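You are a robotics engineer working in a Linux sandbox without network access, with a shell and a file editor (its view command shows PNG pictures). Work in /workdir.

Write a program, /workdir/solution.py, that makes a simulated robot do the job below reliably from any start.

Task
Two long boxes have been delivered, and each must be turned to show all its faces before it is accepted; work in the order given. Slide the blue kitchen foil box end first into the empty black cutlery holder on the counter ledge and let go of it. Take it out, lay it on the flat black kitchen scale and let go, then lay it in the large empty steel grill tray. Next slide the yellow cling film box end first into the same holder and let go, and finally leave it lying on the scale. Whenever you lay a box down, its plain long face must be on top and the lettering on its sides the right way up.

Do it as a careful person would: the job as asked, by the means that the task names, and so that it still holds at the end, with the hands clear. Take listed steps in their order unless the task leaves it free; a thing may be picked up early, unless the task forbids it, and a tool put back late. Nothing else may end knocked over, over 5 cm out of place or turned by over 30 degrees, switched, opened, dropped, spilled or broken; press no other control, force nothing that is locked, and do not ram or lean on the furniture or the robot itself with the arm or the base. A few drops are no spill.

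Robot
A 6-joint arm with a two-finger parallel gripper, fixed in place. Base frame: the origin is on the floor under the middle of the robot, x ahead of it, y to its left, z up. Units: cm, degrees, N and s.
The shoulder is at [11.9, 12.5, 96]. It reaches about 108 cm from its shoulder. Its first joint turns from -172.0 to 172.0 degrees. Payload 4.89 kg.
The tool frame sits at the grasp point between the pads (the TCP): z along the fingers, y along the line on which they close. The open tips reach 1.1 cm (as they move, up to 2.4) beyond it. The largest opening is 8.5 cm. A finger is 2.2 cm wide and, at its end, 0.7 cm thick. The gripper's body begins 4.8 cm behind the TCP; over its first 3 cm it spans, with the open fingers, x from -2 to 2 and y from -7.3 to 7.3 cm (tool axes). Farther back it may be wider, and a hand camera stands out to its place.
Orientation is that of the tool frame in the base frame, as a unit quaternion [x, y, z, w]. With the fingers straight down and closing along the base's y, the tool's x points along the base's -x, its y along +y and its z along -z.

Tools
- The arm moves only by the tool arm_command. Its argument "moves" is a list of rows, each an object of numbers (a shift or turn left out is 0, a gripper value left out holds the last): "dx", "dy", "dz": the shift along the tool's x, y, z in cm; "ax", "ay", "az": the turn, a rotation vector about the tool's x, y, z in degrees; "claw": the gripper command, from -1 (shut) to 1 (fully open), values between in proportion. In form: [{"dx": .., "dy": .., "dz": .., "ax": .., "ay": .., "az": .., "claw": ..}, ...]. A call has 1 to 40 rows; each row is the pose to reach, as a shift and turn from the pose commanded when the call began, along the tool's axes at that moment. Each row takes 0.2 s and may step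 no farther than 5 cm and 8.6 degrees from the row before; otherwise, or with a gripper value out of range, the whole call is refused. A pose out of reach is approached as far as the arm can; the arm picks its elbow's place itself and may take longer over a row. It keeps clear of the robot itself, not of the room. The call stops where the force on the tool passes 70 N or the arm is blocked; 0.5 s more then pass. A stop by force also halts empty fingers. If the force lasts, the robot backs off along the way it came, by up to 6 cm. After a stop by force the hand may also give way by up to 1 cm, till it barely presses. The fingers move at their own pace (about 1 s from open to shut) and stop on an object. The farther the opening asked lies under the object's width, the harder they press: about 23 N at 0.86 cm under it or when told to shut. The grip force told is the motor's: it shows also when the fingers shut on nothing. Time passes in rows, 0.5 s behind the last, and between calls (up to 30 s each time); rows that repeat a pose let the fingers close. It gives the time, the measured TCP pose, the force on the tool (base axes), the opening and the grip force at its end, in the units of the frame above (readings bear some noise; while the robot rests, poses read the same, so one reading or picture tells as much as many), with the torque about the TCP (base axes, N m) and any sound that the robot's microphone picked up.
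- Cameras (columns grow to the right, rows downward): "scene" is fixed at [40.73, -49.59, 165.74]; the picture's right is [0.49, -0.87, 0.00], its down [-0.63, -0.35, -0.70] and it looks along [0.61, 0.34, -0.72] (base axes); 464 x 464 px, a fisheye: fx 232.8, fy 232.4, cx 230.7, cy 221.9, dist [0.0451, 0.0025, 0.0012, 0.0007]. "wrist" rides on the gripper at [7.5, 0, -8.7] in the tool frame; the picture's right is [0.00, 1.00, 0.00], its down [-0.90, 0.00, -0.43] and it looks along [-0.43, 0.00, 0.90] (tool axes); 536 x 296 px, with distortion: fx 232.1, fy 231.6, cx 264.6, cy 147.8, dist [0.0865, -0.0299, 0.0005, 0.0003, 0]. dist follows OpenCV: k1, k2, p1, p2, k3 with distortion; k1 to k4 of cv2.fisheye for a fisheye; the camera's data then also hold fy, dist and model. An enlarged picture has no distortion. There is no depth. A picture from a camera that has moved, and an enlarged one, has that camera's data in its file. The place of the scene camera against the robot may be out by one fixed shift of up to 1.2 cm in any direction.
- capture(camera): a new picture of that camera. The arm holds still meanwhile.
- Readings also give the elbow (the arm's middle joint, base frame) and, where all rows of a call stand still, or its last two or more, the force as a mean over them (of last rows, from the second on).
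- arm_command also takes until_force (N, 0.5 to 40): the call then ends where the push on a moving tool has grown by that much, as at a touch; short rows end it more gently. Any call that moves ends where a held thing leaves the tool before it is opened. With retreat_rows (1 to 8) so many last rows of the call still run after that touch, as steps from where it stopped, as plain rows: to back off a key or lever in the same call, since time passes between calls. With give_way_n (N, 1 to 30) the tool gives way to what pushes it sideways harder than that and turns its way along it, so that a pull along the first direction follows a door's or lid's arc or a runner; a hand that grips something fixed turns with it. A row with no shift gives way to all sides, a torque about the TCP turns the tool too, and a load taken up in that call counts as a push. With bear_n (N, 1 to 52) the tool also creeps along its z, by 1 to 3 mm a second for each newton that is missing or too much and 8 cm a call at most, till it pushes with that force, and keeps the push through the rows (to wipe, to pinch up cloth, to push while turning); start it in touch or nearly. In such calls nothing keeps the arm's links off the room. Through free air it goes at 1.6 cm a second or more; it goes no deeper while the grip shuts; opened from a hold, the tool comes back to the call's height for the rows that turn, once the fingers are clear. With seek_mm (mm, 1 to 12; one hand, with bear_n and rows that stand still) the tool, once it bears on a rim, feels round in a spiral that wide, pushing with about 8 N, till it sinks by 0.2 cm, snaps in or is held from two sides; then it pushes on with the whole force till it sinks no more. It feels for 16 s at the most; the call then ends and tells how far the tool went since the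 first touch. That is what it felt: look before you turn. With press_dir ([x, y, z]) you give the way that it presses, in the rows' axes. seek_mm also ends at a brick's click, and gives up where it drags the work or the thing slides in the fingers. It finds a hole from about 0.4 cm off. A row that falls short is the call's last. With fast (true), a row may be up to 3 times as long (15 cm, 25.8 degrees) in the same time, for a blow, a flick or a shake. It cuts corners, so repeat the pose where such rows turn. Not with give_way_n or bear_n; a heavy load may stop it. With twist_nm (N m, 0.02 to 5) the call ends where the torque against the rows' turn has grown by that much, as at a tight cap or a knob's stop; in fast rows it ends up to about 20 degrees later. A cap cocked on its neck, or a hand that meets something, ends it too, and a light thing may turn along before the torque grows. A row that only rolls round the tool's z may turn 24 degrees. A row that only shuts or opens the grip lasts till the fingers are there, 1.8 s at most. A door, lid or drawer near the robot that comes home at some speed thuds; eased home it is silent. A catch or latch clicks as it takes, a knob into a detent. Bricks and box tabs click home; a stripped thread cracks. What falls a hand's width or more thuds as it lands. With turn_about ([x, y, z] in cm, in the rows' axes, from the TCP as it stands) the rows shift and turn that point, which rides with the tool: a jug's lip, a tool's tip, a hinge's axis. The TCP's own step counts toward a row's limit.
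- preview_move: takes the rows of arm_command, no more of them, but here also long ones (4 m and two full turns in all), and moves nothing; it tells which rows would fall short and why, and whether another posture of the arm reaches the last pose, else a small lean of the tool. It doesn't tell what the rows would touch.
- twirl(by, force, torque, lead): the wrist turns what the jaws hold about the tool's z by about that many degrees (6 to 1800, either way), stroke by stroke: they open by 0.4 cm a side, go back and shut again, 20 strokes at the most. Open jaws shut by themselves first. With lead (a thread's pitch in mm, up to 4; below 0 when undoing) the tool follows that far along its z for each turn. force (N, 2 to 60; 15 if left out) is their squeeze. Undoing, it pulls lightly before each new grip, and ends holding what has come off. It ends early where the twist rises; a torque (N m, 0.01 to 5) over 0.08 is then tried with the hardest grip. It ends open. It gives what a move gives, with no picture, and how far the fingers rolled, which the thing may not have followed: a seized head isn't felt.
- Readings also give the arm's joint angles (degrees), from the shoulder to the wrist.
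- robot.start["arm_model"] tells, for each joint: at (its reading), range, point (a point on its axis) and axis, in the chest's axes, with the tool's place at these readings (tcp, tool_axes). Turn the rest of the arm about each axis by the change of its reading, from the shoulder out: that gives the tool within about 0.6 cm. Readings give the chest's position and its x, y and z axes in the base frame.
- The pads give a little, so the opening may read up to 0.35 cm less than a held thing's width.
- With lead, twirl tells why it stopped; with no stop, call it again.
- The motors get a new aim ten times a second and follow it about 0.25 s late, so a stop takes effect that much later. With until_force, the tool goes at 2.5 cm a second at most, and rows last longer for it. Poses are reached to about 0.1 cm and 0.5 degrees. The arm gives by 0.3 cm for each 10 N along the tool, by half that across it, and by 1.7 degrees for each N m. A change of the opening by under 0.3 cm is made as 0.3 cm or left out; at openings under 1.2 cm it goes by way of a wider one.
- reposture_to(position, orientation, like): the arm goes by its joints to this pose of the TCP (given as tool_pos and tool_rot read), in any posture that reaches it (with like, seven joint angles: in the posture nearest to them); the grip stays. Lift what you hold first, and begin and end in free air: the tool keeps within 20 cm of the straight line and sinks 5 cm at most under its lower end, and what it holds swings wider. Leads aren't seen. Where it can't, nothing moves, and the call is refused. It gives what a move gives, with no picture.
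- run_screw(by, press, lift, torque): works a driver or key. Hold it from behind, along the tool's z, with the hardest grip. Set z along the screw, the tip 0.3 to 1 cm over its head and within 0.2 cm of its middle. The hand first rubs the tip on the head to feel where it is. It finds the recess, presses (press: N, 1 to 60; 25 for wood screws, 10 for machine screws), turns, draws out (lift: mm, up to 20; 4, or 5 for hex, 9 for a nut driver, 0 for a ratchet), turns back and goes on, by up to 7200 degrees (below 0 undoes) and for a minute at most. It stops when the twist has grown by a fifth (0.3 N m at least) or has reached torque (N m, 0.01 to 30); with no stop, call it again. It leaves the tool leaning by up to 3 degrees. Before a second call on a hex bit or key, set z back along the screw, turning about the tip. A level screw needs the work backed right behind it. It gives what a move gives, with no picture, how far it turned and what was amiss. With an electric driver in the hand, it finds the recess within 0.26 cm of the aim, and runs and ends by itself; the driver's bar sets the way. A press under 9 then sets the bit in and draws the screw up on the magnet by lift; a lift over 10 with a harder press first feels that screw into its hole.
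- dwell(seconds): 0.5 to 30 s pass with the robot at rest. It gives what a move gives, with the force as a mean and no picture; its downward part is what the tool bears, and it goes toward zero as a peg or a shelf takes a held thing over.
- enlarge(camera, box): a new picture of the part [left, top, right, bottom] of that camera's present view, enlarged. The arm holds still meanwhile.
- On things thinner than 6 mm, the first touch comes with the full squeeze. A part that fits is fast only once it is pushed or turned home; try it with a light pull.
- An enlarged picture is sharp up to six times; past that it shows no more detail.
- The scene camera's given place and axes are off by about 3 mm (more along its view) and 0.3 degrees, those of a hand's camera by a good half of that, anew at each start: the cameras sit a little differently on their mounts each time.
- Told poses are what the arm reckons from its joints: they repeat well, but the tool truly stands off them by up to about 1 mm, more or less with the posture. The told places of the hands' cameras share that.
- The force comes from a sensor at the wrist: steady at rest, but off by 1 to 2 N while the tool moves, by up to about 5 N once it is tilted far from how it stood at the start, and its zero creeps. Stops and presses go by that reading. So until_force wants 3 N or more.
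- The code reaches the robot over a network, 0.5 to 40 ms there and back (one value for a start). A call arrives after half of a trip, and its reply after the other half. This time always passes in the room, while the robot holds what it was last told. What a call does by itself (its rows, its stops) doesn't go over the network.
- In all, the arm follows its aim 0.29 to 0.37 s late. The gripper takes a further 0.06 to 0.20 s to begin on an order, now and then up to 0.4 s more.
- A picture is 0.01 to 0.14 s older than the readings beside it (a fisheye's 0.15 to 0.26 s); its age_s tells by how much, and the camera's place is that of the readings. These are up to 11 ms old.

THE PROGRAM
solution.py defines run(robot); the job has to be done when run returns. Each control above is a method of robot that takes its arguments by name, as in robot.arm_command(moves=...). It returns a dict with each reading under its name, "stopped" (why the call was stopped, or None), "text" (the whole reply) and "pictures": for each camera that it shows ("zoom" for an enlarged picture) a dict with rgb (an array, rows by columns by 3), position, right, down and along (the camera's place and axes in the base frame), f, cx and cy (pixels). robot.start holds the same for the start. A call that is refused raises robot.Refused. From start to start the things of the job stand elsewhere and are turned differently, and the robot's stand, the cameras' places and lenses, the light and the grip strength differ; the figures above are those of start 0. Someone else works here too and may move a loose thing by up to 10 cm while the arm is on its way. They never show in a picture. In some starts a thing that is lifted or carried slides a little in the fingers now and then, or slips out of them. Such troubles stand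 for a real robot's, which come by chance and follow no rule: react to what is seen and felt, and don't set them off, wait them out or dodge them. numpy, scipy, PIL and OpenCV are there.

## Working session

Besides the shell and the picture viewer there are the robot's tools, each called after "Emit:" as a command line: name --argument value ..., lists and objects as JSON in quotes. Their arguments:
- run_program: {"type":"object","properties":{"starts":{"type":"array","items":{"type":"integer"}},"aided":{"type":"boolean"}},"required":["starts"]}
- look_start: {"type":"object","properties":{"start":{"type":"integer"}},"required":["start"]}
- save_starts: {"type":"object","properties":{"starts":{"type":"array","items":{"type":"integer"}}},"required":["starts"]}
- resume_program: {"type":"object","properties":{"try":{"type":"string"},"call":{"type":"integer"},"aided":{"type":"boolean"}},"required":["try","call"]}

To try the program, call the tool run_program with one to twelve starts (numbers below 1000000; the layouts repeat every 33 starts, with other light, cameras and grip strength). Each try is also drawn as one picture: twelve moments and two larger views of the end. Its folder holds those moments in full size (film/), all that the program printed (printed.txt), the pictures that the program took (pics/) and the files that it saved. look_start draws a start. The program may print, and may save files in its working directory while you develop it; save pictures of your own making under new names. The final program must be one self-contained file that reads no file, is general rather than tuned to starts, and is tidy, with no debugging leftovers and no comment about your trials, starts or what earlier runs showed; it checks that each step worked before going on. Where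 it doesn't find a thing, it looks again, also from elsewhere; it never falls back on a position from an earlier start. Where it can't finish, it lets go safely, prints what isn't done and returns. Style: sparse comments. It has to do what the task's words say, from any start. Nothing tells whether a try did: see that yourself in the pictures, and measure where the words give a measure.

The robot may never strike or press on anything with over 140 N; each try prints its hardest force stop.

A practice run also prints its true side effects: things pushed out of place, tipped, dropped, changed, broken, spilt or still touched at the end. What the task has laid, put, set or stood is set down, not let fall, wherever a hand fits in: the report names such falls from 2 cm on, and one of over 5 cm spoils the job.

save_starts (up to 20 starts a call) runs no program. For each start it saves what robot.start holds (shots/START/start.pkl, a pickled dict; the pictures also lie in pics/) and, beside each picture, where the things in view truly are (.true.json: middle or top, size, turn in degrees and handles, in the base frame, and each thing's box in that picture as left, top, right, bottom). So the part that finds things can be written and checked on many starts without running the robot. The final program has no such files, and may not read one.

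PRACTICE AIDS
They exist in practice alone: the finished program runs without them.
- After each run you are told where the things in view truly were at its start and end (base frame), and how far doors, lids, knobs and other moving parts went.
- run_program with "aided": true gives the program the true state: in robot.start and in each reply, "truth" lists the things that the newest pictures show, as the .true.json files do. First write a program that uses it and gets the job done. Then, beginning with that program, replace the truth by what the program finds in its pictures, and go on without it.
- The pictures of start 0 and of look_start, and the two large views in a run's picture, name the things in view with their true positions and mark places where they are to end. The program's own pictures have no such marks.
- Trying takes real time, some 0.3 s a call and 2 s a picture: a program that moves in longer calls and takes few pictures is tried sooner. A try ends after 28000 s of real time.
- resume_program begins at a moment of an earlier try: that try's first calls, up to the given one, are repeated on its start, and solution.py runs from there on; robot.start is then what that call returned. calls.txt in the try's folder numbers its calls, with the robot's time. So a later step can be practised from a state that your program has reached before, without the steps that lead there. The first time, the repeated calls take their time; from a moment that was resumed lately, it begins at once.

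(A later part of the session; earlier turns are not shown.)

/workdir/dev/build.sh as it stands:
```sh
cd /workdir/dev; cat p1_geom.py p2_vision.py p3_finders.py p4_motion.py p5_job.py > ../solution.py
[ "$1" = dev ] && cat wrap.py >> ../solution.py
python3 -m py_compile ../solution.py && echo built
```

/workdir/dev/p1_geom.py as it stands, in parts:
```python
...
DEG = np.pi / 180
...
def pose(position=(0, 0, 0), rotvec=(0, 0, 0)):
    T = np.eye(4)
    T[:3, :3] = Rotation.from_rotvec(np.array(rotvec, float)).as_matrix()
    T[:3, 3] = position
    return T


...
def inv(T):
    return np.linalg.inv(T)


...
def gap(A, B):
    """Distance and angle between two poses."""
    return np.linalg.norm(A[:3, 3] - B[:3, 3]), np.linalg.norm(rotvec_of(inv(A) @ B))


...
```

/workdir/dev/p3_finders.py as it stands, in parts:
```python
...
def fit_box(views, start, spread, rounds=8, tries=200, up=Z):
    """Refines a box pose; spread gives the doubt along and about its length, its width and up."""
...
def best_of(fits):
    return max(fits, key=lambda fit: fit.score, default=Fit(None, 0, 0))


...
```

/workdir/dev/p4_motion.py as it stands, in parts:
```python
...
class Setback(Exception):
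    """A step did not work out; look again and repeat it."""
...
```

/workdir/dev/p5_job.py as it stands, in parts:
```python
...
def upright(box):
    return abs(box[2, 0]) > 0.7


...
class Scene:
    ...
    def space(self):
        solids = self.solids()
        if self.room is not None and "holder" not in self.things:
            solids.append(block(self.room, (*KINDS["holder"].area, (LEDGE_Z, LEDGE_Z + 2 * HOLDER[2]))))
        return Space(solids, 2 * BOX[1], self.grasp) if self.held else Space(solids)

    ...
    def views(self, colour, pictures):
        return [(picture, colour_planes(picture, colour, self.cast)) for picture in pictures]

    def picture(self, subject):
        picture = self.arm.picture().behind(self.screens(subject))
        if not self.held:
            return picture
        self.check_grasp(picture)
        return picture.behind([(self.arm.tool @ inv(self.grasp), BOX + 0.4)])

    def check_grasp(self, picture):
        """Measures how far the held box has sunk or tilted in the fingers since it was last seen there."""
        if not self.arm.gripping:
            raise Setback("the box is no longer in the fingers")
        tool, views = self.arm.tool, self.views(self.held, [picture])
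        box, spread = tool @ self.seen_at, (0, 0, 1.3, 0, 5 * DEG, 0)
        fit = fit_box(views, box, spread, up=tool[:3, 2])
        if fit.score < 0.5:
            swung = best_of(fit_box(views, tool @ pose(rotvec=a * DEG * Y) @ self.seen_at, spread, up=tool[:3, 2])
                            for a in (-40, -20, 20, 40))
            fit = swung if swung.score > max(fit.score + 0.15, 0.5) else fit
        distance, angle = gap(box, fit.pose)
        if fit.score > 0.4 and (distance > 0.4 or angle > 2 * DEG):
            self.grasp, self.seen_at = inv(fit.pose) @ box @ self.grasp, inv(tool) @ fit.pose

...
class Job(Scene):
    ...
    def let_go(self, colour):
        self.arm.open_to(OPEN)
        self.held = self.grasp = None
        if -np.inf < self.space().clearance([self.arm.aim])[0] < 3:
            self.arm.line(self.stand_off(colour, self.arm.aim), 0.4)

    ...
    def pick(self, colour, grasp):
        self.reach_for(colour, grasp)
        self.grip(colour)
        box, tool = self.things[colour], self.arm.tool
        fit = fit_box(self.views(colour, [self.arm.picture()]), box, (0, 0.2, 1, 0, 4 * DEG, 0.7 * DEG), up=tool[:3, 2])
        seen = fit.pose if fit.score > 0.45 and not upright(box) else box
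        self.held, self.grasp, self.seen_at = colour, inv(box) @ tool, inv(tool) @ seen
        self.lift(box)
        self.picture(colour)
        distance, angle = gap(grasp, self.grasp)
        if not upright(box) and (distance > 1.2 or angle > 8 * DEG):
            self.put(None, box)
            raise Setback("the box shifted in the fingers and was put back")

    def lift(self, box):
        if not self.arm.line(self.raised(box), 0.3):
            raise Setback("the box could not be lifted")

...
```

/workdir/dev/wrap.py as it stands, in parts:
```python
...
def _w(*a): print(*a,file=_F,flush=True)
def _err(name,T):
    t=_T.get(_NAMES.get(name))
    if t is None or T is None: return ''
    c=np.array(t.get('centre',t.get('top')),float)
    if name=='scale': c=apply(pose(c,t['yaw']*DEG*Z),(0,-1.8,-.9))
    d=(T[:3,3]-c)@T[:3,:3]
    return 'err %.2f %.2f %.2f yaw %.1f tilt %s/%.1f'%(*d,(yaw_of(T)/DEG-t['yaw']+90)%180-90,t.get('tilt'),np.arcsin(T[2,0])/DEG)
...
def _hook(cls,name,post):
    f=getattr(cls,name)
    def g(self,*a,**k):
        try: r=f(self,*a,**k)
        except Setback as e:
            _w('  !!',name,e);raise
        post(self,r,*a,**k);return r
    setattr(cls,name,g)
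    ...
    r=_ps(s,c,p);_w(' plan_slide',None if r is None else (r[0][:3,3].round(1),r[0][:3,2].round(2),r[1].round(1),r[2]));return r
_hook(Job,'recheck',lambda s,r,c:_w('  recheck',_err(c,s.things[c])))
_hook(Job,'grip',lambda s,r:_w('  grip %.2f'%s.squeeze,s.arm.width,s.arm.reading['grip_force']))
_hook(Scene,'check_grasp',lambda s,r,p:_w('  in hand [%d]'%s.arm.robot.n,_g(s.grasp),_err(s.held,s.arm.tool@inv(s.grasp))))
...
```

```bash
cd /workdir/dev; cat > ed.py <<'E'
def sub(path,pairs):
    s=open(path).read()
    for a,b in pairs:
        assert s.count(a)==1,(path,a[:60],s.count(a))
        s=s.replace(a,b)
    open(path,'w').write(s)
def between(path,a,b,new):
    s=open(path).read();i=s.index(a);j=s.index(b,i);open(path,'w').write(s[:i]+new+s[j:])
P='/workdir/dev/p5_job.py'
E
python3 - <<'E'
from ed import *
sub(P,[('if -np.inf < self.space()','if self.space()')])
between(P,'    def check_grasp','        distance, angle = gap(box, fit.pose)','''    def fit_held(self, picture, swing=0):
        tool = self.arm.tool
        return fit_box(self.views(self.held, [picture]), tool @ pose(rotvec=swing * DEG * Y) @ self.seen_at,
                       (0, 0.2, 1.3, 0, 5 * DEG, 0.7 * DEG), up=tool[:3, 2])

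    def check_grasp(self, picture):
        """Measures how far the held box has sunk or tilted in the fingers since it was last seen there."""
        if not self.arm.gripping:
            raise Setback("the box is no longer in the fingers")
        tool, fit = self.arm.tool, self.fit_held(picture)
        if fit.score < 0.5:
            swung = best_of(self.fit_held(picture, swing) for swing in (-40, -20, 20, 40))
            fit = swung if swung.score > max(fit.score + 0.15, 0.5) else fit
        box = tool @ self.seen_at
''')
between(P,'        box, tool = self.things[colour], self.arm.tool\n','        self.lift(box)\n','''        box, tool = self.things[colour], self.arm.tool
        self.held, self.grasp, self.seen_at = colour, inv(box) @ tool, inv(tool) @ box
        if not upright(box):
            fit = self.fit_held(self.arm.picture())
            self.seen_at = inv(tool) @ (fit.pose if fit.score > 0.45 else box)
''')
sub('wrap.py',[("_hook(Job,'recheck',lambda s,r,c:_w('  recheck',_err(c,s.things[c])))","""def _wr(s): return np.r_[s.arm.reading['ft_force'],s.arm.reading['wrist_torque']]
def _rc(s,r,c):
    s._z=_wr(s);_w('  recheck',_err(c,s.things[c]))
_hook(Job,'recheck',_rc)
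def _lf(s,r,b):
    w=_wr(s)-s._z;c=(s.arm.tool@inv(s.grasp)-s.arm.tool)[:3,3]
    _w('  lifted',w.round(3),'com err',((np.array([-w[4],w[3],0])*100/min(w[2],-.5)-c*(1,1,0))@b[:3,:3]).round(1))
_hook(Job,'lift',_lf)"""),
("_hook(Job,'grip',lambda s,r:","_hook(Job,'grip',lambda s,r,c:")])
E
bash build.sh dev; sed -n '/^class Job/,$p' p5_job.py | sed -n '55,150p'; cat t9.py; time python3 t9.py 2>&1 | tail -34
```

```text
built
            if abs(force - 23) < 3 or abs(wanted - self.squeeze) < 0.05:
                return
            if wanted > self.squeeze - 0.29:
                arm.open_to(arm.width + 0.4)
            self.squeeze = wanted
            arm.open_to(wanted)

    def let_go(self, colour):
        self.arm.open_to(OPEN)
        self.held = self.grasp = None
        if self.space().clearance([self.arm.aim])[0] < 3:
            self.arm.line(self.stand_off(colour, self.arm.aim), 0.4)

    def slide(self, colour, place):
        plan = plan_slide(self, colour, place)
        if plan is None:
            raise Setback(f"the {colour} box is out of reach")
        hold, stroke, grip = plan
        self.reach_for(colour, hold)
        if grip:
            self.grip(colour)
        before = self.arm.tool
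        self.arm.line(shifted(self.arm.aim, stroke), 0.12, until_force=20)
        moved = (self.arm.tool - before)[:3, 3] * (1, 1, 0)
        self.things[colour] = shifted(self.things[colour], moved - unit(moved) * RAKE_GAP * (not grip))
        self.let_go(colour)

    def pick(self, colour, grasp):
        self.reach_for(colour, grasp)
        self.grip(colour)
        box, tool = self.things[colour], self.arm.tool
        self.held, self.grasp, self.seen_at = colour, inv(box) @ tool, inv(tool) @ box
        if not upright(box):
            fit = self.fit_held(self.arm.picture())
            self.seen_at = inv(tool) @ (fit.pose if fit.score > 0.45 else box)
        self.lift(box)
        self.picture(colour)
        distance, angle = gap(grasp, self.grasp)
        if not upright(box) and (distance > 1.2 or angle > 8 * DEG):
            self.put(None, box)
            raise Setback("the box shifted in the fingers and was put back")

    def lift(self, box):
        if not self.arm.line(self.raised(box), 0.3):
            raise Setback("the box could not be lifted")

    def lower(self, goal):
        """Lowers the box until it meets something; False if it meets nothing."""
        arm, last = self.arm, np.inf
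        for height, pace in ((2.5, 0.12), (-1.5, 0.05)):
            while not arm.line(shifted(goal, height * Z), pace, until_force=5):
                above = arm.tool[2, 3] - goal[2, 3]
                if above < 0.45 or above > last - 0.4 or not arm.gripping:
                    return True
                last = above
        return False

    def put(self, place, goal):
        arm, colour = self.arm, self.held
        if place is not None:
            if not self.go(self.raised(goal)):
                raise Setback(f"there is no way to the {place}")
            self.picture(colour)
        arm.line(self.raised(goal))
        touched = self.lower(goal @ self.grasp)
        if not upright(goal):
            self.picture(colour)
        box = arm.tool @ inv(self.grasp)
        above, tilted = box[2, 3] - goal[2, 3], place == "tray" and abs(box[2, 0]) > 2.3 * DEG
        if place and (not touched or tilted or above > SEATING_PLAY[place]):
            if tilted:
                # The high end is on the rim, so the box reaches farther that way than was thought.
                self.grasp = pose((-0.7 * np.sign(box[2, 0]), 0, 0)) @ self.grasp
            self.measured.discard(place)
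            self.lift(goal)
            raise Setback(f"the box did not seat at the {place}")
        self.things[colour], self.put_at[colour] = shifted(box, -above * Z), place
        self.let_go(colour)

    def deliver(self, place):
        """Takes the held box to the place; False if its grasp does not allow that."""
        if place in KINDS:
            self.locate(place)
        plan = plan_move(self, self.held, None, place)
        if plan is not None:
            self.put(place, plan[1])
        return plan is not None

    def set_aside(self):
        colour, origin = self.held, self.things[self.held]
        if not self.deliver("counter") and self.go(self.raised(origin)):
            self.put(None, origin)
        self.measured.discard(colour)

    def advance(self, colour, place):
        """Makes the next move that brings the box nearer to resting at the place."""
from lib import *
for s in S:
    j=fake(s);out=[];gp=[];t=time.time()
    for c,p in STEPS:
        r=plan_move(j,c,j.things[c],p);pre=''
        for k in range(3):
            if r is not None: break
            sl=plan_slide(j,c,p)
            if sl is None: break
            pre+='%s(%.0f,%.0f,%.0f) '%('drag' if sl[2] else 'rake',sl[0][0,3],np.arccos(-sl[0][2,2])/DEG,np.linalg.norm(sl[1]))
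            if find_path(j.space(),pose()@frame((42,0,145),-X,-Z),j.stand_off(c,j.things[c]@sl[0]),j.room) is None: pre+='NOPATH '
            j.things[c]=shifted(j.things[c],sl[1]-unit(sl[1])*RAKE_GAP*(not sl[2]));r=plan_move(j,c,j.things[c],p)
        if r is None: out.append('**NONE***');break
        if pre or p=='tray': out.append(pre+gs(r[0])+(' %3.0f'%((yaw_of(inv(j.things[p])@r[1])/DEG+90)%180-90) if p!='holder' else ''))
        a=j.stand_off(c,j.things[c]@r[0])
        if find_path(j.space(),frame((42,0,145),-X,-Z),a,j.room) is None: out.append('NOPATH pick '+c+p)
        j.held,j.grasp=c,r[0]
        w=find_path(j.space(),j.raised(j.things[c]),j.raised(r[1]),j.room)
        if w is None: out.append('NOPATH carry '+c+p)
        else: gp.append(round(float(j.space().clearance(w[12:-12] if len(w)>30 else w).min()),1))
        j.held=j.grasp=None
        j.things[c]=r[1]
    print('%2d'%s,' | '.join(out),gp,round(time.time()-t,1))
 0  0  -5 -1  27 | drag(0,25,13) -1 -30  1 [4.6, 4.3, 6.0, 4.8, 4.6] 7.3
 1  0   5  1 -27 | rake(0,40,11)  1  10 -1 [4.7, 3.9, 5.9, 4.4, 3.9] 8.6
 2  0  -5 -1 -27 [5.2, 4.5, 3.1, 2.9, 4.5] 6.0
 3  1  15  1 -27 [5.2, 3.7, 3.0, 4.8, 3.7] 6.3
 5  0   5  1 -27 [5.2, 4.0, 6.1, 4.5, 4.0] 5.6
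 6  0  -0 -1 -27 [4.9, 3.9, 3.8, 3.4, 3.9] 5.7
 7  0  -0  1 -27 [5.6, 4.1, 5.5, 4.7, 4.1] 4.8
 8  0  -5 -1 -27 [4.9, 3.9, 5.5, 4.4, 3.9] 4.8
 9  0 -10 -1 -27 | rake(2,40,15) -1  -5  1 [4.3, 4.4, 5.8, 4.1, 4.4] 8.6
10  0  -0  1 -27 [4.6, 4.1, 4.6, 4.4, 4.1] 5.3
11  0 -10 -1  27 [4.7, 4.5, 4.0, 4.3, 4.5] 7.5
12  1  15  1 -27 | drag(-2,25,13)  1  -0 -1 [4.6, 4.3, 4.3, 3.0, 4.3] 9.0
13  0  -5 -1 -27 [5.0, 4.4, 5.4, 4.2, 4.4] 6.2
14 -1  -5 -1  27 | rake(-0,35,14)  1  15 -1 [4.9, 4.9, 3.6, 4.6, 4.9] 8.7
15  0  -5 -1 -27 [4.7, 4.0, 3.2, 4.8, 4.0] 6.0
16 -2 -25 -1  27 | drag(0,20,13) -1  -5  1 [4.5, 4.3, 5.2, 3.4, 4.3] 9.0
17  0 -10  1   0 [5.6, 4.2, 4.5, 4.7, 4.2] 6.5
18  0  10  1 -27 [4.8, 4.0, 3.5, 4.8, 4.0] 5.3
19  0   5 -1   0 [4.9, 3.4, 4.7, 4.0, 3.4] 6.3
20  1  25  1  27 | rake(-0,60,14)  1  20  1 [4.5, 4.9, 5.5, 4.8, 4.9] 10.5
21  0  -0 -1  27 | rake(0,35,10) -1  -5  1 [5.2, 4.2, 4.9, 4.4, 4.2] 9.1
22  0  -5 -1  27 | drag(2,25,13) -1  -5  1 [4.5, 4.3, 5.3, 4.3, 4.3] 9.9
23  0  -0 -1  27 | drag(3,25,13)  1  20  1 [4.1, 4.8, 6.1, 4.8, 4.9] 8.1
24 drag(-4,0,5) -1 -10  1 |  0  -5 -1  27 [5.5, 4.2, 5.9, 3.0, 4.2] 4.9
25  0  -0  1  27 | rake(0,50,15)  1   5 -1 [4.3, 3.4, 2.8, 4.1, 3.3] 8.7
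26  0  10  1 -27 [4.8, 4.3, 3.7, 4.6, 4.3] 5.6
27  0  20  1 -27 | rake(0,60,14) -1 -25  1 [4.2, 4.0, 5.5, 4.8, 4.0] 7.9
28 -1  30 -1   0 [5.1, 4.3, 2.2, 4.5, 4.3] 7.2
29 -1 -20 -1 -27 [5.0, 4.3, 4.8, 4.9, 4.3] 6.1
30  0  -5 -1 -27 | drag(0,10,13) -1 -10  1 [4.7, 4.4, 5.3, 2.1, 4.5] 10.9
31  0 -20  1 -27 | rake(0,30,14)  1   5 -1 [4.2, 3.8, 3.3, 4.1, 3.8] 9.3
32  0  10 -1  27 [5.4, 4.6, 5.9, 4.7, 4.6] 6.2
real	3m52.729s
user	6m32.359s
sys	0m2.317s
```

Emit:
run_program --starts '[21,22,3,28,10,42,47,49,50,58,64,62]' --aided true

```text
start 21: the program ran to its end; ended at 414 s after 190 calls; force stops 0; side effects: none; picture: runs/013_start21/film.png
truly, at the start (base frame, cm): kitchen foil box middle [40.3, 8.0, 93.0], turned 91.0 degrees; cutlery holder middle [77.9, 4.9, 122.5], turned 70.0 degrees; kitchen scale pan top [45.3, -30.8, 91.8], turned 174.0 degrees; grill tray middle [38.4, -64.6, 91.2], turned -77.0 degrees; cling film box middle [64.7, -0.4, 93.0], turned -80.0 degrees
truly, at the end (base frame, cm): kitchen foil box middle [38.4, -64.6, 93.4], turned 76.0 degrees; cutlery holder middle [78.0, 4.9, 122.5], turned 69.0 degrees; kitchen scale pan top [45.3, -30.8, 91.8], turned 174.0 degrees; grill tray middle [38.4, -64.6, 91.2], turned -77.0 degrees; cling film box middle [45.3, -30.9, 94.8], turned 174.0 degrees
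truly, parts that move: top wrapping bench drawer slides from 0 (shut) to 352 (open) mm: 0 at the start, 0 to 0 on the way, 0 at the end; kitchen scale tare button slides from 0 (shut) to 2 (open) mm: -0 at the start, -0 to -0 on the way, -0 at the end; right pizza warmer door slides from 0 (shut) to 350 (open) mm: 0 at the start, 0 to 0 on the way, 0 at the end; order bar 21 key slides from 0 (shut) to 3 (open) mm: -0 at the start, -0 to -0 on the way, -0 at the end; order bar 22 key slides from 0 (shut) to 3 (open) mm: -0 at the start, -0 to -0 on the way, -0 at the end; order bar 23 key slides from 0 (shut) to 3 (open) mm: -0 at the start, -0 to -0 on the way, -0 at the end; order bar 24 key slides from 0 (shut) to 3 (open) mm: -0 at the start, -0 to -0 on the way, -0 at the end; order bar undo key slides from 0 (shut) to 3 (open) mm: -0 at the start, -0 to -0 on the way, -0 at the end

start 22: the program ran to its end; ended at 408 s after 181 calls; force stops 0; side effects: none; picture: runs/013_start22/film.png
truly, at the start (base frame, cm): kitchen foil box middle [42.5, 15.8, 93.0], turned -79.0 degrees; cutlery holder middle [77.3, 17.7, 122.5], turned 85.0 degrees; kitchen scale pan top [45.7, -28.1, 91.8], turned 179.0 degrees; grill tray middle [48.1, -66.8, 91.2], turned 19.0 degrees; cling film box middle [63.2, 5.2, 93.0], turned -124.0 degrees
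truly, at the end (base frame, cm): kitchen foil box middle [48.0, -66.6, 93.4], turned -134.0 degrees; cutlery holder middle [77.3, 17.7, 122.5], turned 85.0 degrees; grill tray middle [48.1, -66.8, 91.2], turned 19.0 degrees; cling film box middle [45.5, -28.4, 94.8], turned 180.0 degrees
truly, parts that move: top wrapping bench drawer slides from 0 (shut) to 352 (open) mm: 0 at the start, 0 to 0 on the way, 0 at the end; kitchen scale tare button slides from 0 (shut) to 2 (open) mm: -0 at the start, -0 to -0 on the way, -0 at the end; right pizza warmer door slides from 0 (shut) to 350 (open) mm: 0 at the start, 0 to 0 on the way, 0 at the end; order bar 21 key slides from 0 (shut) to 3 (open) mm: -0 at the start, -0 to -0 on the way, -0 at the end; order bar 22 key slides from 0 (shut) to 3 (open) mm: -0 at the start, -0 to -0 on the way, -0 at the end

start 3: the program ran to its end; ended at 370 s after 173 calls; force stops 0; side effects: none; picture: runs/013_start3/film.png
truly, at the start (base frame, cm): kitchen foil box middle [32.6, 12.2, 93.0], turned 95.0 degrees; cutlery holder middle [80.7, 18.6, 122.5], turned 96.0 degrees; kitchen scale pan top [42.4, -22.7, 91.8], turned -174.0 degrees; grill tray middle [64.8, -60.5, 91.2], turned -129.0 degrees; cling film box middle [56.7, 15.2, 93.0], turned -154.0 degrees
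truly, at the end (base frame, cm): kitchen foil box middle [64.7, -60.3, 93.4], turned -156.0 degrees; cutlery holder middle [80.7, 18.6, 122.5], turned 96.0 degrees; kitchen scale pan top [42.4, -22.7, 91.8], turned -174.0 degrees; grill tray middle [64.8, -60.5, 91.2], turned -129.0 degrees; cling film box middle [42.3, -22.7, 94.8], turned 6.0 degrees; dinner plate middle [82.6, -27.0, 119.5], turned -79.0 degrees; dinner plate middle [82.7, -27.1, 120.4], turned -54.0 degrees; dinner plate middle [82.6, -26.9, 118.6], turned -136.0 degrees; dinner plate middle [82.7, -27.0, 117.6], turned -128.0 degrees; dinner plate middle [82.6, -27.0, 116.7], turned 68.0 degrees; dinner plate middle [82.6, -27.0, 115.8], turned -25.0 degrees; kitchen scale middle [42.3, -20.9, 90.9], turned -174.0 degrees; dinner plate middle [80.2, -2.6, 118.6], turned -131.0 degrees; dinner plate middle [80.2, -2.6, 120.4], turned 134.0 degrees; dinner plate middle [80.2, -2.6, 119.5], turned -101.0 degrees; dinner plate middle [80.2, -2.6, 117.7], turned -132.0 degrees
truly, parts that move: top wrapping bench drawer slides from 0 (shut) to 352 (open) mm: 0 at the start, 0 to 0 on the way, 0 at the end; kitchen scale tare button slides from 0 (shut) to 2 (open) mm: -0 at the start, -0 to -0 on the way, -0 at the end

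start 28: the program ran to its end; ended at 568 s after 249 calls; force stops 0; side effects: none; picture: runs/013_start28/film.png
truly, at the start (base frame, cm): kitchen foil box middle [33.8, 8.3, 93.0], turned 92.0 degrees; cutlery holder middle [67.0, 23.8, 122.5], turned 74.0 degrees; kitchen scale pan top [42.9, -27.2, 91.8], turned -178.0 degrees; grill tray middle [61.9, -63.3, 91.2], turned -89.0 degrees; cling film box middle [58.6, 4.3, 93.0], turned 180.0 degrees
truly, at the end (base frame, cm): kitchen foil box middle [55.6, -63.0, 93.4], turned 90.0 degrees; cutlery holder middle [67.4, 23.7, 122.5], turned 74.0 degrees; grill tray middle [61.9, -63.3, 91.2], turned -89.0 degrees; cling film box middle [42.7, -27.3, 94.8], turned -178.0 degrees; dinner plate middle [79.4, -30.0, 119.5], turned -82.0 degrees; dinner plate middle [79.5, -30.1, 120.4], turned -58.0 degrees; dinner plate middle [79.5, -29.9, 118.6], turned -140.0 degrees; dinner plate middle [79.5, -30.0, 117.6], turned -132.0 degrees; dinner plate middle [79.5, -30.0, 116.7], turned 64.0 degrees; dinner plate middle [79.5, -30.0, 115.8], turned -29.0 degrees; kitchen scale middle [42.8, -25.4, 90.9], turned -178.0 degrees; kitchen scale tare button middle [37.1, -17.0, 91.9], slid to -0.0 (shut 0.0, open 0.2); dinner plate middle [78.7, -5.5, 118.6], turned -135.0 degrees; dinner plate middle [78.7, -5.5, 120.4], turned 130.0 degrees; dinner plate middle [78.7, -5.5, 119.5], turned -104.0 degrees
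truly, parts that move: kitchen scale tare button slides from 0 (shut) to 2 (open) mm: -0 at the start, -0 to -0 on the way, -0 at the end; top wrapping bench drawer slides from 0 (shut) to 352 (open) mm: 0 at the start, 0 to 0 on the way, 0 at the end
yellow box to the holder: the holder was not found
yellow box to the holder: the holder was not found
yellow box to the holder: the holder was not found

start 10: the program ran to its end; ended at 542 s after 239 calls; force stops 0; side effects: none; picture: runs/013_start10/film.png
truly, at the start (base frame, cm): kitchen foil box middle [35.4, 9.3, 93.0], turned 78.0 degrees; cutlery holder middle [84.2, 9.7, 122.5], turned 92.0 degrees; kitchen scale pan top [46.7, -34.6, 91.8], turned -178.0 degrees; grill tray middle [48.4, -62.8, 91.2], turned -177.0 degrees; cling film box middle [61.1, 6.1, 93.0], turned -179.0 degrees
truly, at the end (base frame, cm): kitchen foil box middle [48.4, -62.8, 93.4], turned 31.0 degrees; cutlery holder middle [84.2, 9.7, 122.5], turned 92.0 degrees; kitchen scale pan top [46.7, -34.6, 91.8], turned -178.0 degrees; grill tray middle [48.4, -62.8, 91.2], turned -177.0 degrees; cling film box middle [46.2, -34.7, 94.8], turned 3.0 degrees; dinner plate middle [83.3, -36.0, 120.4], turned -58.0 degrees; kitchen scale middle [46.7, -32.8, 90.9], turned -178.0 degrees
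truly, parts that move: top wrapping bench drawer slides from 0 (shut) to 352 (open) mm: 0 at the start, 0 to 0 on the way, 0 at the end; kitchen scale tare button slides from 0 (shut) to 2 (open) mm: -0 at the start, -0 to -0 on the way, -0 at the end; right pizza warmer door slides from 0 (shut) to 350 (open) mm: 0 at the start, 0 to 0 on the way, 0 at the end; order bar 21 key slides from 0 (shut) to 3 (open) mm: -0 at the start, -0 to -0 on the way, -0 at the end; order bar 22 key slides from 0 (shut) to 3 (open) mm: -0 at the start, -0 to -0 on the way, -0 at the end
yellow box to the holder: the yellow box has moved
yellow box to the holder: the yellow box has moved

start 42: the program ran to its end; ended at 479 s after 210 calls; force stops 0; side effects: none; picture: runs/013_start42/film.png
truly, at the start (base frame, cm): kitchen foil box middle [49.8, 15.1, 93.0], turned 88.0 degrees; cutlery holder middle [79.9, 20.3, 122.5], turned -96.0 degrees; kitchen scale pan top [55.1, -23.1, 91.8], turned 178.0 degrees; grill tray middle [49.8, -72.2, 91.2], turned -177.0 degrees; cling film box middle [68.9, 19.0, 93.0], turned 120.0 degrees
truly, at the end (base frame, cm): kitchen foil box middle [50.2, -72.1, 93.4], turned -25.0 degrees; cutlery holder middle [84.3, 24.5, 122.5], turned -97.0 degrees; grill tray middle [49.8, -72.2, 91.2], turned -177.0 degrees; cling film box middle [55.0, -23.1, 94.8], turned 178.0 degrees; order bar 21 key middle [18.4, -80.2, 93.8], slid to -0.0 (shut 0.0, open 0.3); order bar 22 key middle [13.3, -80.1, 93.8], slid to -0.0 (shut 0.0, open 0.3)
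truly, parts that move: top wrapping bench drawer slides from 0 (shut) to 352 (open) mm: 0 at the start, 0 to 0 on the way, 0 at the end; kitchen scale tare button slides from 0 (shut) to 2 (open) mm: -0 at the start, -0 to -0 on the way, -0 at the end; order bar 21 key slides from 0 (shut) to 3 (open) mm: -0 at the start, -0 to -0 on the way, -0 at the end; order bar 22 key slides from 0 (shut) to 3 (open) mm: -0 at the start, -0 to -0 on the way, -0 at the end

start 47: the program ran to its end; ended at 446 s after 200 calls; force stops 0; side effects: none; picture: runs/013_start47/film.png
truly, at the start (base frame, cm): kitchen foil box middle [48.3, -10.3, 93.0], turned -107.0 degrees; cutlery holder middle [76.7, -25.0, 122.5], turned 121.0 degrees; kitchen scale pan top [35.7, -47.3, 91.8], turned 138.0 degrees; grill tray middle [10.6, -79.9, 91.2], turned -98.0 degrees; cling film box middle [66.8, -21.5, 93.0], turned 63.0 degrees
truly, at the end (base frame, cm): kitchen foil box middle [10.8, -79.7, 93.4], turned 109.0 degrees; cutlery holder middle [76.7, -25.0, 122.5], turned 121.0 degrees; kitchen scale pan top [35.7, -47.3, 91.8], turned 138.0 degrees; grill tray middle [10.6, -79.9, 91.2], turned -98.0 degrees; cling film box middle [35.6, -47.3, 94.8], turned 138.0 degrees; dinner plate middle [50.6, -71.9, 120.4], turned -102.0 degrees; dinner plate middle [50.6, -71.8, 119.5], turned -126.0 degrees; dinner plate middle [50.7, -71.8, 118.6], turned 177.0 degrees; dinner plate middle [50.7, -71.8, 117.6], turned -176.0 degrees; dinner plate middle [50.7, -71.8, 116.7], turned 20.0 degrees; dinner plate middle [50.6, -71.9, 115.8], turned -73.0 degrees; kitchen scale middle [36.9, -46.0, 90.9], turned 138.0 degrees
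truly, parts that move: top wrapping bench drawer slides from 0 (shut) to 352 (open) mm: 0 at the start, 0 to 0 on the way, 0 at the end; kitchen scale tare button slides from 0 (shut) to 2 (open) mm: -0 at the start, -0 to -0 on the way, -0 at the end

start 49: the program ran to its end; ended at 491 s after 232 calls; force stops 0; side effects: none; picture: runs/013_start49/film.png
truly, at the start (base frame, cm): kitchen foil box middle [43.0, 8.1, 93.0], turned 97.0 degrees; cutlery holder middle [85.4, 14.7, 122.5], turned 97.0 degrees; kitchen scale pan top [55.2, -26.4, 91.8], turned -173.0 degrees; grill tray middle [75.2, -64.7, 91.2], turned 128.0 degrees; cling film box middle [63.8, 9.7, 93.0], turned -141.0 degrees
truly, at the end (base frame, cm): kitchen foil box middle [75.1, -64.5, 93.4], turned 156.0 degrees; cutlery holder middle [85.4, 14.3, 122.5], turned 93.0 degrees; grill tray middle [75.2, -64.7, 91.2], turned 128.0 degrees; cling film box middle [55.0, -26.5, 94.8], turned -174.0 degrees; dinner plate middle [88.4, -30.8, 115.8], turned -24.0 degrees; dinner plate middle [88.4, -30.8, 116.7], turned 69.0 degrees; dinner plate middle [88.4, -30.7, 117.6], turned -127.0 degrees; dinner plate middle [88.4, -30.7, 118.6], turned -135.0 degrees; dinner plate middle [88.3, -30.8, 119.5], turned -77.0 degrees; dinner plate middle [88.4, -30.9, 120.4], turned -53.0 degrees; kitchen scale middle [55.0, -24.7, 90.9], turned -173.0 degrees
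truly, parts that move: top wrapping bench drawer slides from 0 (shut) to 352 (open) mm: 0 at the start, 0 to 0 on the way, 0 at the end; kitchen scale tare button slides from 0 (shut) to 2 (open) mm: -0 at the start, -0 to -0 on the way, -0 at the end; order bar 21 key slides from 0 (shut) to 3 (open) mm: -0 at the start, -0 to -0 on the way, -0 at the end; order bar 22 key slides from 0 (shut) to 3 (open) mm: -0 at the start, -0 to -0 on the way, -0 at the end
yellow box to the holder: the box could not be lifted

start 50: the program ran to its end; ended at 399 s after 197 calls; force stops 0; side effects: none; picture: runs/013_start50/film.png
truly, at the start (base frame, cm): kitchen foil box middle [36.4, 6.4, 93.0], turned 89.0 degrees; cutlery holder middle [83.5, 10.3, 122.5], turned 89.0 degrees; kitchen scale pan top [44.0, -29.5, 91.8], turned 179.0 degrees; grill tray middle [60.9, -67.7, 91.2], turned -108.0 degrees; cling film box middle [56.4, 18.8, 93.0], turned 42.0 degrees
truly, at the end (base frame, cm): kitchen foil box middle [55.1, -65.3, 93.4], turned 72.0 degrees; cutlery holder middle [83.5, 10.3, 122.5], turned 89.0 degrees; kitchen scale pan top [44.0, -29.5, 91.8], turned 179.0 degrees; grill tray middle [60.9, -67.7, 91.2], turned -108.0 degrees; cling film box middle [43.8, -29.4, 94.8], turned 179.0 degrees; kitchen scale middle [44.0, -27.7, 90.9], turned 179.0 degrees; dinner plate middle [80.4, -35.3, 115.8], turned -31.0 degrees; dinner plate middle [80.4, -35.2, 116.7], turned 61.0 degrees; dinner plate middle [80.4, -35.2, 117.6], turned -134.0 degrees; dinner plate middle [80.4, -35.1, 118.6], turned -142.0 degrees; dinner plate middle [80.3, -35.2, 119.5], turned -85.0 degrees; dinner plate middle [80.4, -35.3, 120.4],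 turned -61.0 degrees
truly, parts that move: top wrapping bench drawer slides from 0 (shut) to 352 (open) mm: 0 at the start, 0 to 0 on the way, 0 at the end; kitchen scale tare button slides from 0 (shut) to 2 (open) mm: -0 at the start, -0 to -0 on the way, -0 at the end; right pizza warmer door slides from 0 (shut) to 350 (open) mm: 0 at the start, 0 to 0 on the way, 0 at the end

start 58: the program ran to its end; ended at 394 s after 184 calls; force stops 0; side effects: none; picture: runs/013_start58/film.png
truly, at the start (base frame, cm): kitchen foil box middle [38.8, 1.1, 93.0], turned -131.0 degrees; cutlery holder middle [82.3, 2.6, 122.5], turned 85.0 degrees; kitchen scale pan top [49.9, -32.0, 91.8], turned 175.0 degrees; grill tray middle [45.1, -67.5, 91.2], turned 144.0 degrees; cling film box middle [63.1, 5.2, 93.0], turned 105.0 degrees
truly, at the end (base frame, cm): kitchen foil box middle [44.6, -66.8, 93.4], turned 116.0 degrees; cutlery holder middle [82.3, 2.6, 122.5], turned 85.0 degrees; grill tray middle [45.1, -67.5, 91.2], turned 144.0 degrees; cling film box middle [49.7, -31.5, 94.8], turned -5.0 degrees; kitchen scale middle [50.0, -30.2, 90.9], turned 175.0 degrees; dinner plate middle [75.8, -42.6, 115.8], turned -36.0 degrees; dinner plate middle [75.8, -42.5, 116.7], turned 57.0 degrees; dinner plate middle [75.8, -42.5, 117.6], turned -139.0 degrees; dinner plate middle [75.8, -42.5, 118.6], turned -147.0 degrees; dinner plate middle [75.7, -42.5, 119.5], turned -89.0 degrees; dinner plate middle [75.8, -42.7, 120.4], turned -65.0 degrees; dinner plate middle [78.0, -18.1, 115.8], turned -58.0 degrees; dinner plate middle [78.0, -18.0, 116.7], turned 79.0 degrees; dinner plate middle [77.9, -18.1, 117.7], turned -143.0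 degrees; dinner plate middle [78.0, -18.2, 118.6], turned -142.0 degrees; dinner plate middle [78.0, -18.1, 119.5], turned -111.0 degrees
truly, parts that move: top wrapping bench drawer slides from 0 (shut) to 352 (open) mm: 0 at the start, 0 to 0 on the way, 0 at the end; kitchen scale tare button slides from 0 (shut) to 2 (open) mm: -0 at the start, -0 to -0 on the way, -0 at the end

start 64: the program ran to its end; ended at 380 s after 165 calls; force stops 0; side effects: none; picture: runs/013_start64/film.png
truly, at the start (base frame, cm): kitchen foil box middle [39.2, 12.9, 93.0], turned -104.0 degrees; cutlery holder middle [82.8, 4.7, 122.5], turned 85.0 degrees; kitchen scale pan top [36.6, -28.7, 91.8], turned 175.0 degrees; grill tray middle [41.3, -62.5, 91.2], turned -124.0 degrees; cling film box middle [56.6, 7.0, 93.0], turned 86.0 degrees
truly, at the end (base frame, cm): kitchen foil box middle [40.8, -61.8, 93.4], turned -153.0 degrees; cutlery holder middle [82.8, 4.7, 122.5], turned 85.0 degrees; grill tray middle [41.3, -62.5, 91.2], turned -124.0 degrees; cling film box middle [35.8, -28.4, 94.8], turned -6.0 degrees; kitchen scale middle [36.8, -27.0, 90.9], turned 175.0 degrees; dinner plate middle [76.3, -40.4, 119.5], turned -89.0 degrees; dinner plate middle [76.4, -40.3, 118.6], turned -146.0 degrees; dinner plate middle [76.4, -40.5, 120.4], turned -65.0 degrees; dinner plate middle [76.4, -40.4, 117.6], turned -138.0 degrees; dinner plate middle [76.4, -40.4, 116.7], turned 57.0 degrees; dinner plate middle [76.4, -40.5, 115.8], turned -36.0 degrees
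truly, parts that move: top wrapping bench drawer slides from 0 (shut) to 352 (open) mm: 0 at the start, 0 to 0 on the way, 0 at the end; kitchen scale tare button slides from 0 (shut) to 2 (open) mm: -0 at the start, -0 to -0 on the way, -0 at the end; right pizza warmer door slides from 0 (shut) to 350 (open) mm: 0 at the start, 0 to 0 on the way, 0 at the end; order bar 21 key slides from 0 (shut) to 3 (open) mm: -0 at the start, -0 to -0 on the way, -0 at the end

start 62: the program ran to its end; ended at 432 s after 203 calls; force stops 0; side effects: none; picture: runs/013_start62/film.png
truly, at the start (base frame, cm): kitchen foil box middle [42.9, 10.2, 93.0], turned 84.0 degrees; cutlery holder middle [78.4, 23.3, 122.5], turned -84.0 degrees; kitchen scale pan top [47.2, -26.3, 91.8], turned 174.0 degrees; grill tray middle [58.6, -61.0, 91.2], turned 35.0 degrees; cling film box middle [64.1, 5.3, 93.0], turned -52.0 degrees
truly, at the end (base frame, cm): kitchen foil box middle [47.1, -26.2, 94.8], turned -6.0 degrees; cutlery holder middle [78.4, 23.3, 122.5], turned -84.0 degrees; grill tray middle [58.6, -61.0, 91.2], turned 35.0 degrees; cling film box middle [64.1, 5.3, 93.0], turned -52.0 degrees; kitchen scale middle [47.4, -24.5, 90.9], turned 174.0 degrees; kitchen scale tare button middle [42.8, -15.3, 91.9], slid to -0.0 (shut 0.0, open 0.2); dinner plate middle [83.5, -29.8, 115.8], turned -37.0 degrees; dinner plate middle [83.5, -29.8, 116.7], turned 56.0 degrees; dinner plate middle [83.5, -29.7, 117.6], turned -140.0 degrees; dinner plate middle [83.5, -29.7, 118.6], turned -147.0 degrees; dinner plate middle [83.4, -29.8, 119.5], turned -90.0 degrees; dinner plate middle [83.5, -29.9, 120.4], turned -66.0 degrees
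truly, parts that move: top wrapping bench drawer slides from 0 (shut) to 352 (open) mm: 0 at the start, 0 to 0 on the way, 0 at the end; kitchen scale tare button slides from 0 (shut) to 2 (open) mm: -0 at the start, -0 to -0 on the way, -0 at the end; order bar 21 key slides from 0 (shut) to 3 (open) mm: -0 at the start, -0 to -0 on the way, -0 at the end
blue box to the tray: the blue box has moved
blue box to the tray: the blue box has moved
blue box to the tray: the blue box has moved
blue box to the tray: the blue box has moved
blue box to the tray: the blue box has moved
blue box to the tray: the blue box has moved
blue box to the tray: the blue box has moved
blue box to the tray: the blue box has moved
blue box to the tray: the blue box has moved
blue box to the tray: the blue box has moved
blue box to the tray: the blue box has moved
blue box to the tray: the blue box has moved
blue box to the tray: the blue box has moved
blue box to the tray: the blue box has moved
Giving up: too many setbacks. Not done: blue box to the tray, yellow box to the holder, yellow box to the scale
```

```bash
cd /workdir; awk '/DONE blue scale/,0' runs/013_start62/trace.txt | cut -c1-130 | head -24; echo ---42; grep -n -i "holder" runs/013_start42/trace.txt | cut -c1-130 | head -24; echo ---28; awk '/DONE blue tray/,/DONE yellow holder/' runs/013_start28/trace.txt | cut -c1-130 | grep -v "in hand" | head -60
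```

```text
DONE blue scale [73]
   find tray [75] s0.54 v0.99 err 0.17 0.09 0.05 yaw -0.5 tilt 0/0.0
   find tray [75, 77] s0.61 v1.00 err 0.07 0.19 0.05 yaw -0.5 tilt 0/0.0
  located tray err 0.07 0.19 0.05 yaw -0.5 tilt 0/0.0
   find blue [79] s0.75 v0.81 err 1.10 -0.14 0.00 yaw -0.6 tilt 0/0.0
  recheck err -0.09 -0.14 0.00 yaw -0.7 tilt 0/0.0
   find blue [81] s0.75 v0.79 err 1.95 0.05 0.00 yaw 0.7 tilt 0/0.0
  !! recheck the blue box has moved
  !! pick the blue box has moved
   find blue [86] s0.63 v1.00 err -0.21 0.10 0.00 yaw -0.2 tilt 0/0.0
   find blue [86, 88] s0.67 v2.00 err -0.14 0.10 0.00 yaw -0.3 tilt 0/0.0
  faces [0. 0. 0. 0.] up 1.0
  located blue err -0.14 0.10 0.00 yaw -0.3 tilt 0/0.0
   find blue [90] s0.76 v0.81 err 1.18 -0.11 0.00 yaw -0.7 tilt 0/0.0
  recheck err -0.14 -0.13 0.00 yaw -0.8 tilt 0/0.0
   find blue [92] s0.74 v0.79 err 1.82 0.02 0.00 yaw 0.9 tilt 0/0.0
  !! recheck the blue box has moved
  !! pick the blue box has moved
   find blue [97] s0.64 v1.00 err -0.08 0.07 0.00 yaw -0.2 tilt 0/0.0
   find blue [97, 99] s0.67 v2.00 err -0.17 0.09 0.00 yaw -0.3 tilt 0/0.0
  faces [0. 0. 0. 0.] up 1.0
  located blue err -0.17 0.09 0.00 yaw -0.3 tilt 0/0.0
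   find blue [101] s0.75 v0.81 err 1.15 -0.12 0.00 yaw -0.7 tilt 0/0.0
  !! recheck the blue box has moved
---42
6:   find holder [8] s0.79 v1.00 err 0.07 0.27 0.00 yaw -1.0 tilt 0/0.0
7:   find holder [8, 10] s0.83 v1.00 err -0.03 0.17 0.00 yaw -1.0 tilt 0/0.0
8:  located holder err -0.03 0.17 0.00 yaw -1.0 tilt 0/0.0
22:   find holder [26] s0.58 v0.58 err -0.67 0.16 0.00 yaw 0.8 tilt 0/0.0
24:   find holder [26, 28] s0.77 v1.00 err -0.17 0.03 0.00 yaw -0.5 tilt 0/0.0
25:  located holder err -0.17 0.03 0.00 yaw -0.5 tilt 0/0.0
29: put holder yaw 90
34:   find holder [43] s0.69 v0.80 err -0.07 0.13 0.00 yaw -0.5 tilt 0/0.0
35:  located holder err -0.17 0.03 0.00 yaw -0.5 tilt 0/0.0
36:DONE blue holder [43]
112:   find holder [135] s0.72 v0.72 err -0.17 -0.07 0.00 yaw -1.3 tilt 0/0.0
113:  located holder err -0.17 0.03 0.00 yaw -0.5 tilt 0/0.0
118: put holder yaw -90
123:   find holder [151] s0.68 v0.80 err -0.08 0.43 0.00 yaw -1.5 tilt 0/0.0
124:  located holder err -0.17 0.03 0.00 yaw -0.5 tilt 0/0.0
125:DONE yellow holder [151]
---28
DONE blue tray [105]
   find yellow [107] s0.66 v0.88 err -0.91 -0.12 0.00 yaw 0.5 tilt 0/0.0
   find yellow [107, 109] s0.67 v1.75 err -0.70 -0.25 0.00 yaw -0.3 tilt 0/0.0
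  faces [0. 0. 0. 0.] up 1.0
  located yellow err -0.70 -0.25 0.00 yaw -0.3 tilt 0/0.0
   find yellow [111] s0.68 v0.59 err -0.29 -0.36 0.00 yaw -0.6 tilt 0/0.0
  recheck err -0.70 -0.42 0.00 yaw -0.9 tilt 0/0.0
   find yellow [113] s0.88 v0.77 err 0.51 -0.31 0.00 yaw -0.7 tilt 0/0.0
  recheck err -0.70 -0.25 0.00 yaw -0.9 tilt 0/0.0
  grip 5.01 5.89 20.2
  lifted [ 0.1   0.7  -5.5  -0.1   0.07 -0.05] com err [0.2 1.9 0. ]
 picked yellow off -1.0 depth 1.85 pitch -25.0 side -1 t=840
   find holder [121] s0.51 v0.65 err 12.66 1.15 0.00 yaw -8.1 tilt 0/0.0
   find holder [121, 123] s0.47 v0.66 err 12.81 -1.45 0.00 yaw 9.9 tilt 0/0.0
   find holder [123, 125] s0.42 v0.56 err -21.46 3.77 0.00 yaw 81.0 tilt 0/0.0
   find holder [125, 127] s0.57 v0.66 err -7.28 -8.52 0.00 yaw 16.0 tilt 0/0.0
   find holder [127, 129] s0.45 v0.58 err 0.90 -0.33 0.00 yaw 1.3 tilt 0/0.0
   find holder [129, 131] s0.43 v0.37 err -3.15 11.09 0.00 yaw -74.0 tilt 0/0.0
   find holder [131, 133] s0.47 v0.88 err -8.04 -13.96 0.00 yaw 13.0 tilt 0/0.0
   find holder [133, 135] s0.58 v0.63 err -6.59 -8.99 0.00 yaw 11.0 tilt 0/0.0
   find holder [135, 137] s0.53 v0.40 err -0.25 -0.40 0.00 yaw -1.2 tilt 0/0.0
  !! locate the holder was not found
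   find holder [139] s0.53 v0.39 err 0.51 -3.56 0.00 yaw -8.8 tilt 0/0.0
   find holder [139, 141] s0.55 v0.61 err -6.17 -9.69 0.00 yaw -3.2 tilt 0/0.0
   find holder [141, 143] s0.56 v0.75 err 18.43 -14.59 0.00 yaw -71.0 tilt 0/0.0
   find holder [143, 145] s0.47 v0.75 err 9.96 -20.61 0.00 yaw -45.0 tilt 0/0.0
   find holder [145, 147] s0.54 v0.40 err 0.33 -0.14 0.00 yaw 5.5 tilt 0/0.0
   find holder [147, 149] s0.46 v0.62 err 8.45 -1.91 0.00 yaw -74.0 tilt 0/0.0
   find holder [149, 151] s0.47 v0.69 err -0.47 10.19 0.00 yaw -79.0 tilt 0/0.0
   find holder [151, 153] s0.40 v0.58 err -18.55 -1.08 0.00 yaw 63.5 tilt 0/0.0
   find holder [153, 155] s0.58 v0.65 err -6.49 -8.78 0.00 yaw 11.0 tilt 0/0.0
  !! locate the holder was not found
   find holder [157] s0.54 v0.39 err -0.25 -0.77 0.00 yaw 1.4 tilt 0/0.0
   find holder [157, 159] s0.58 v0.64 err -8.06 -9.29 0.00 yaw 9.5 tilt 0/0.0
   find holder [159, 161] s0.58 v0.82 err -15.21 -16.96 0.00 yaw 15.8 tilt 0/0.0
   find holder [161, 163] s0.47 v0.53 err -13.21 -10.61 0.00 yaw 54.7 tilt 0/0.0
   find holder [163, 165] s0.47 v0.50 err -5.82 -9.16 0.00 yaw 3.0 tilt 0/0.0
   find holder [165, 167] s0.50 v0.43 err 8.63 -4.29 0.00 yaw -47.5 tilt 0/0.0
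   find holder [167, 169] s0.43 v0.88 err -9.76 -12.92 0.00 yaw 19.5 tilt 0/0.0
   find holder [169, 171] s0.47 v0.73 err -0.05 -8.80 0.00 yaw -70.5 tilt 0/0.0
   find holder [171, 173] s0.64 v0.91 err -0.09 -0.26 0.00 yaw -0.5 tilt 0/0.0
  !! locate the holder was not found
     [178] [40.63, 12.71, 94.09] [0.6, 0.6, -3.2] 5.74 21.7 stopped in row 17: the force on the tool changed by as much as was ask
  lower True -0.20
 put counter yaw -60
   find yellow [184] s0.61 v0.94 err -0.24 0.01 0.00 yaw -0.3 tilt 0/0.0
   find yellow [184, 186] s0.62 v1.91 err -0.22 0.16 0.00 yaw 0.3 tilt 0/0.0
  faces [0. 0. 0. 0.] up 1.0
  located yellow err -0.22 0.16 0.00 yaw 0.3 tilt 0/0.0
   find holder [188] s0.77 v1.00 err -0.29 0.04 0.00 yaw 0.0 tilt 0/0.0
   find holder [188, 190] s0.83 v1.00 err -0.19 -0.16 0.00 yaw 0.5 tilt 0/0.0
  located holder err -0.19 -0.16 0.00 yaw 0.5 tilt 0/0.0
   find yellow [192] s0.76 v0.55 err 2.08 -0.18 0.00 yaw -0.2 tilt 0/0.0
  recheck err -0.22 -0.19 0.00 yaw -0.2 tilt 0/0.0
   find yellow [194] s0.72 v0.42 err 3.36 -0.19 0.00 yaw -0.3 tilt 0/0.0
  recheck err -0.22 -0.20 0.00 yaw -0.1 tilt 0/0.0
  grip 5.01 5.74 23.4
  lifted [ 0.    0.1  -5.    0.02  0.   -0.02] com err [0.7 0.2 0. ]
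 picked yellow off 1.0 depth 2.18 pitch 15.0 side -1 t=1499
   find holder [202] s0.73 v0.72 err -0.19 -0.16 0.00 yaw 0.0 tilt 0/0.0
```

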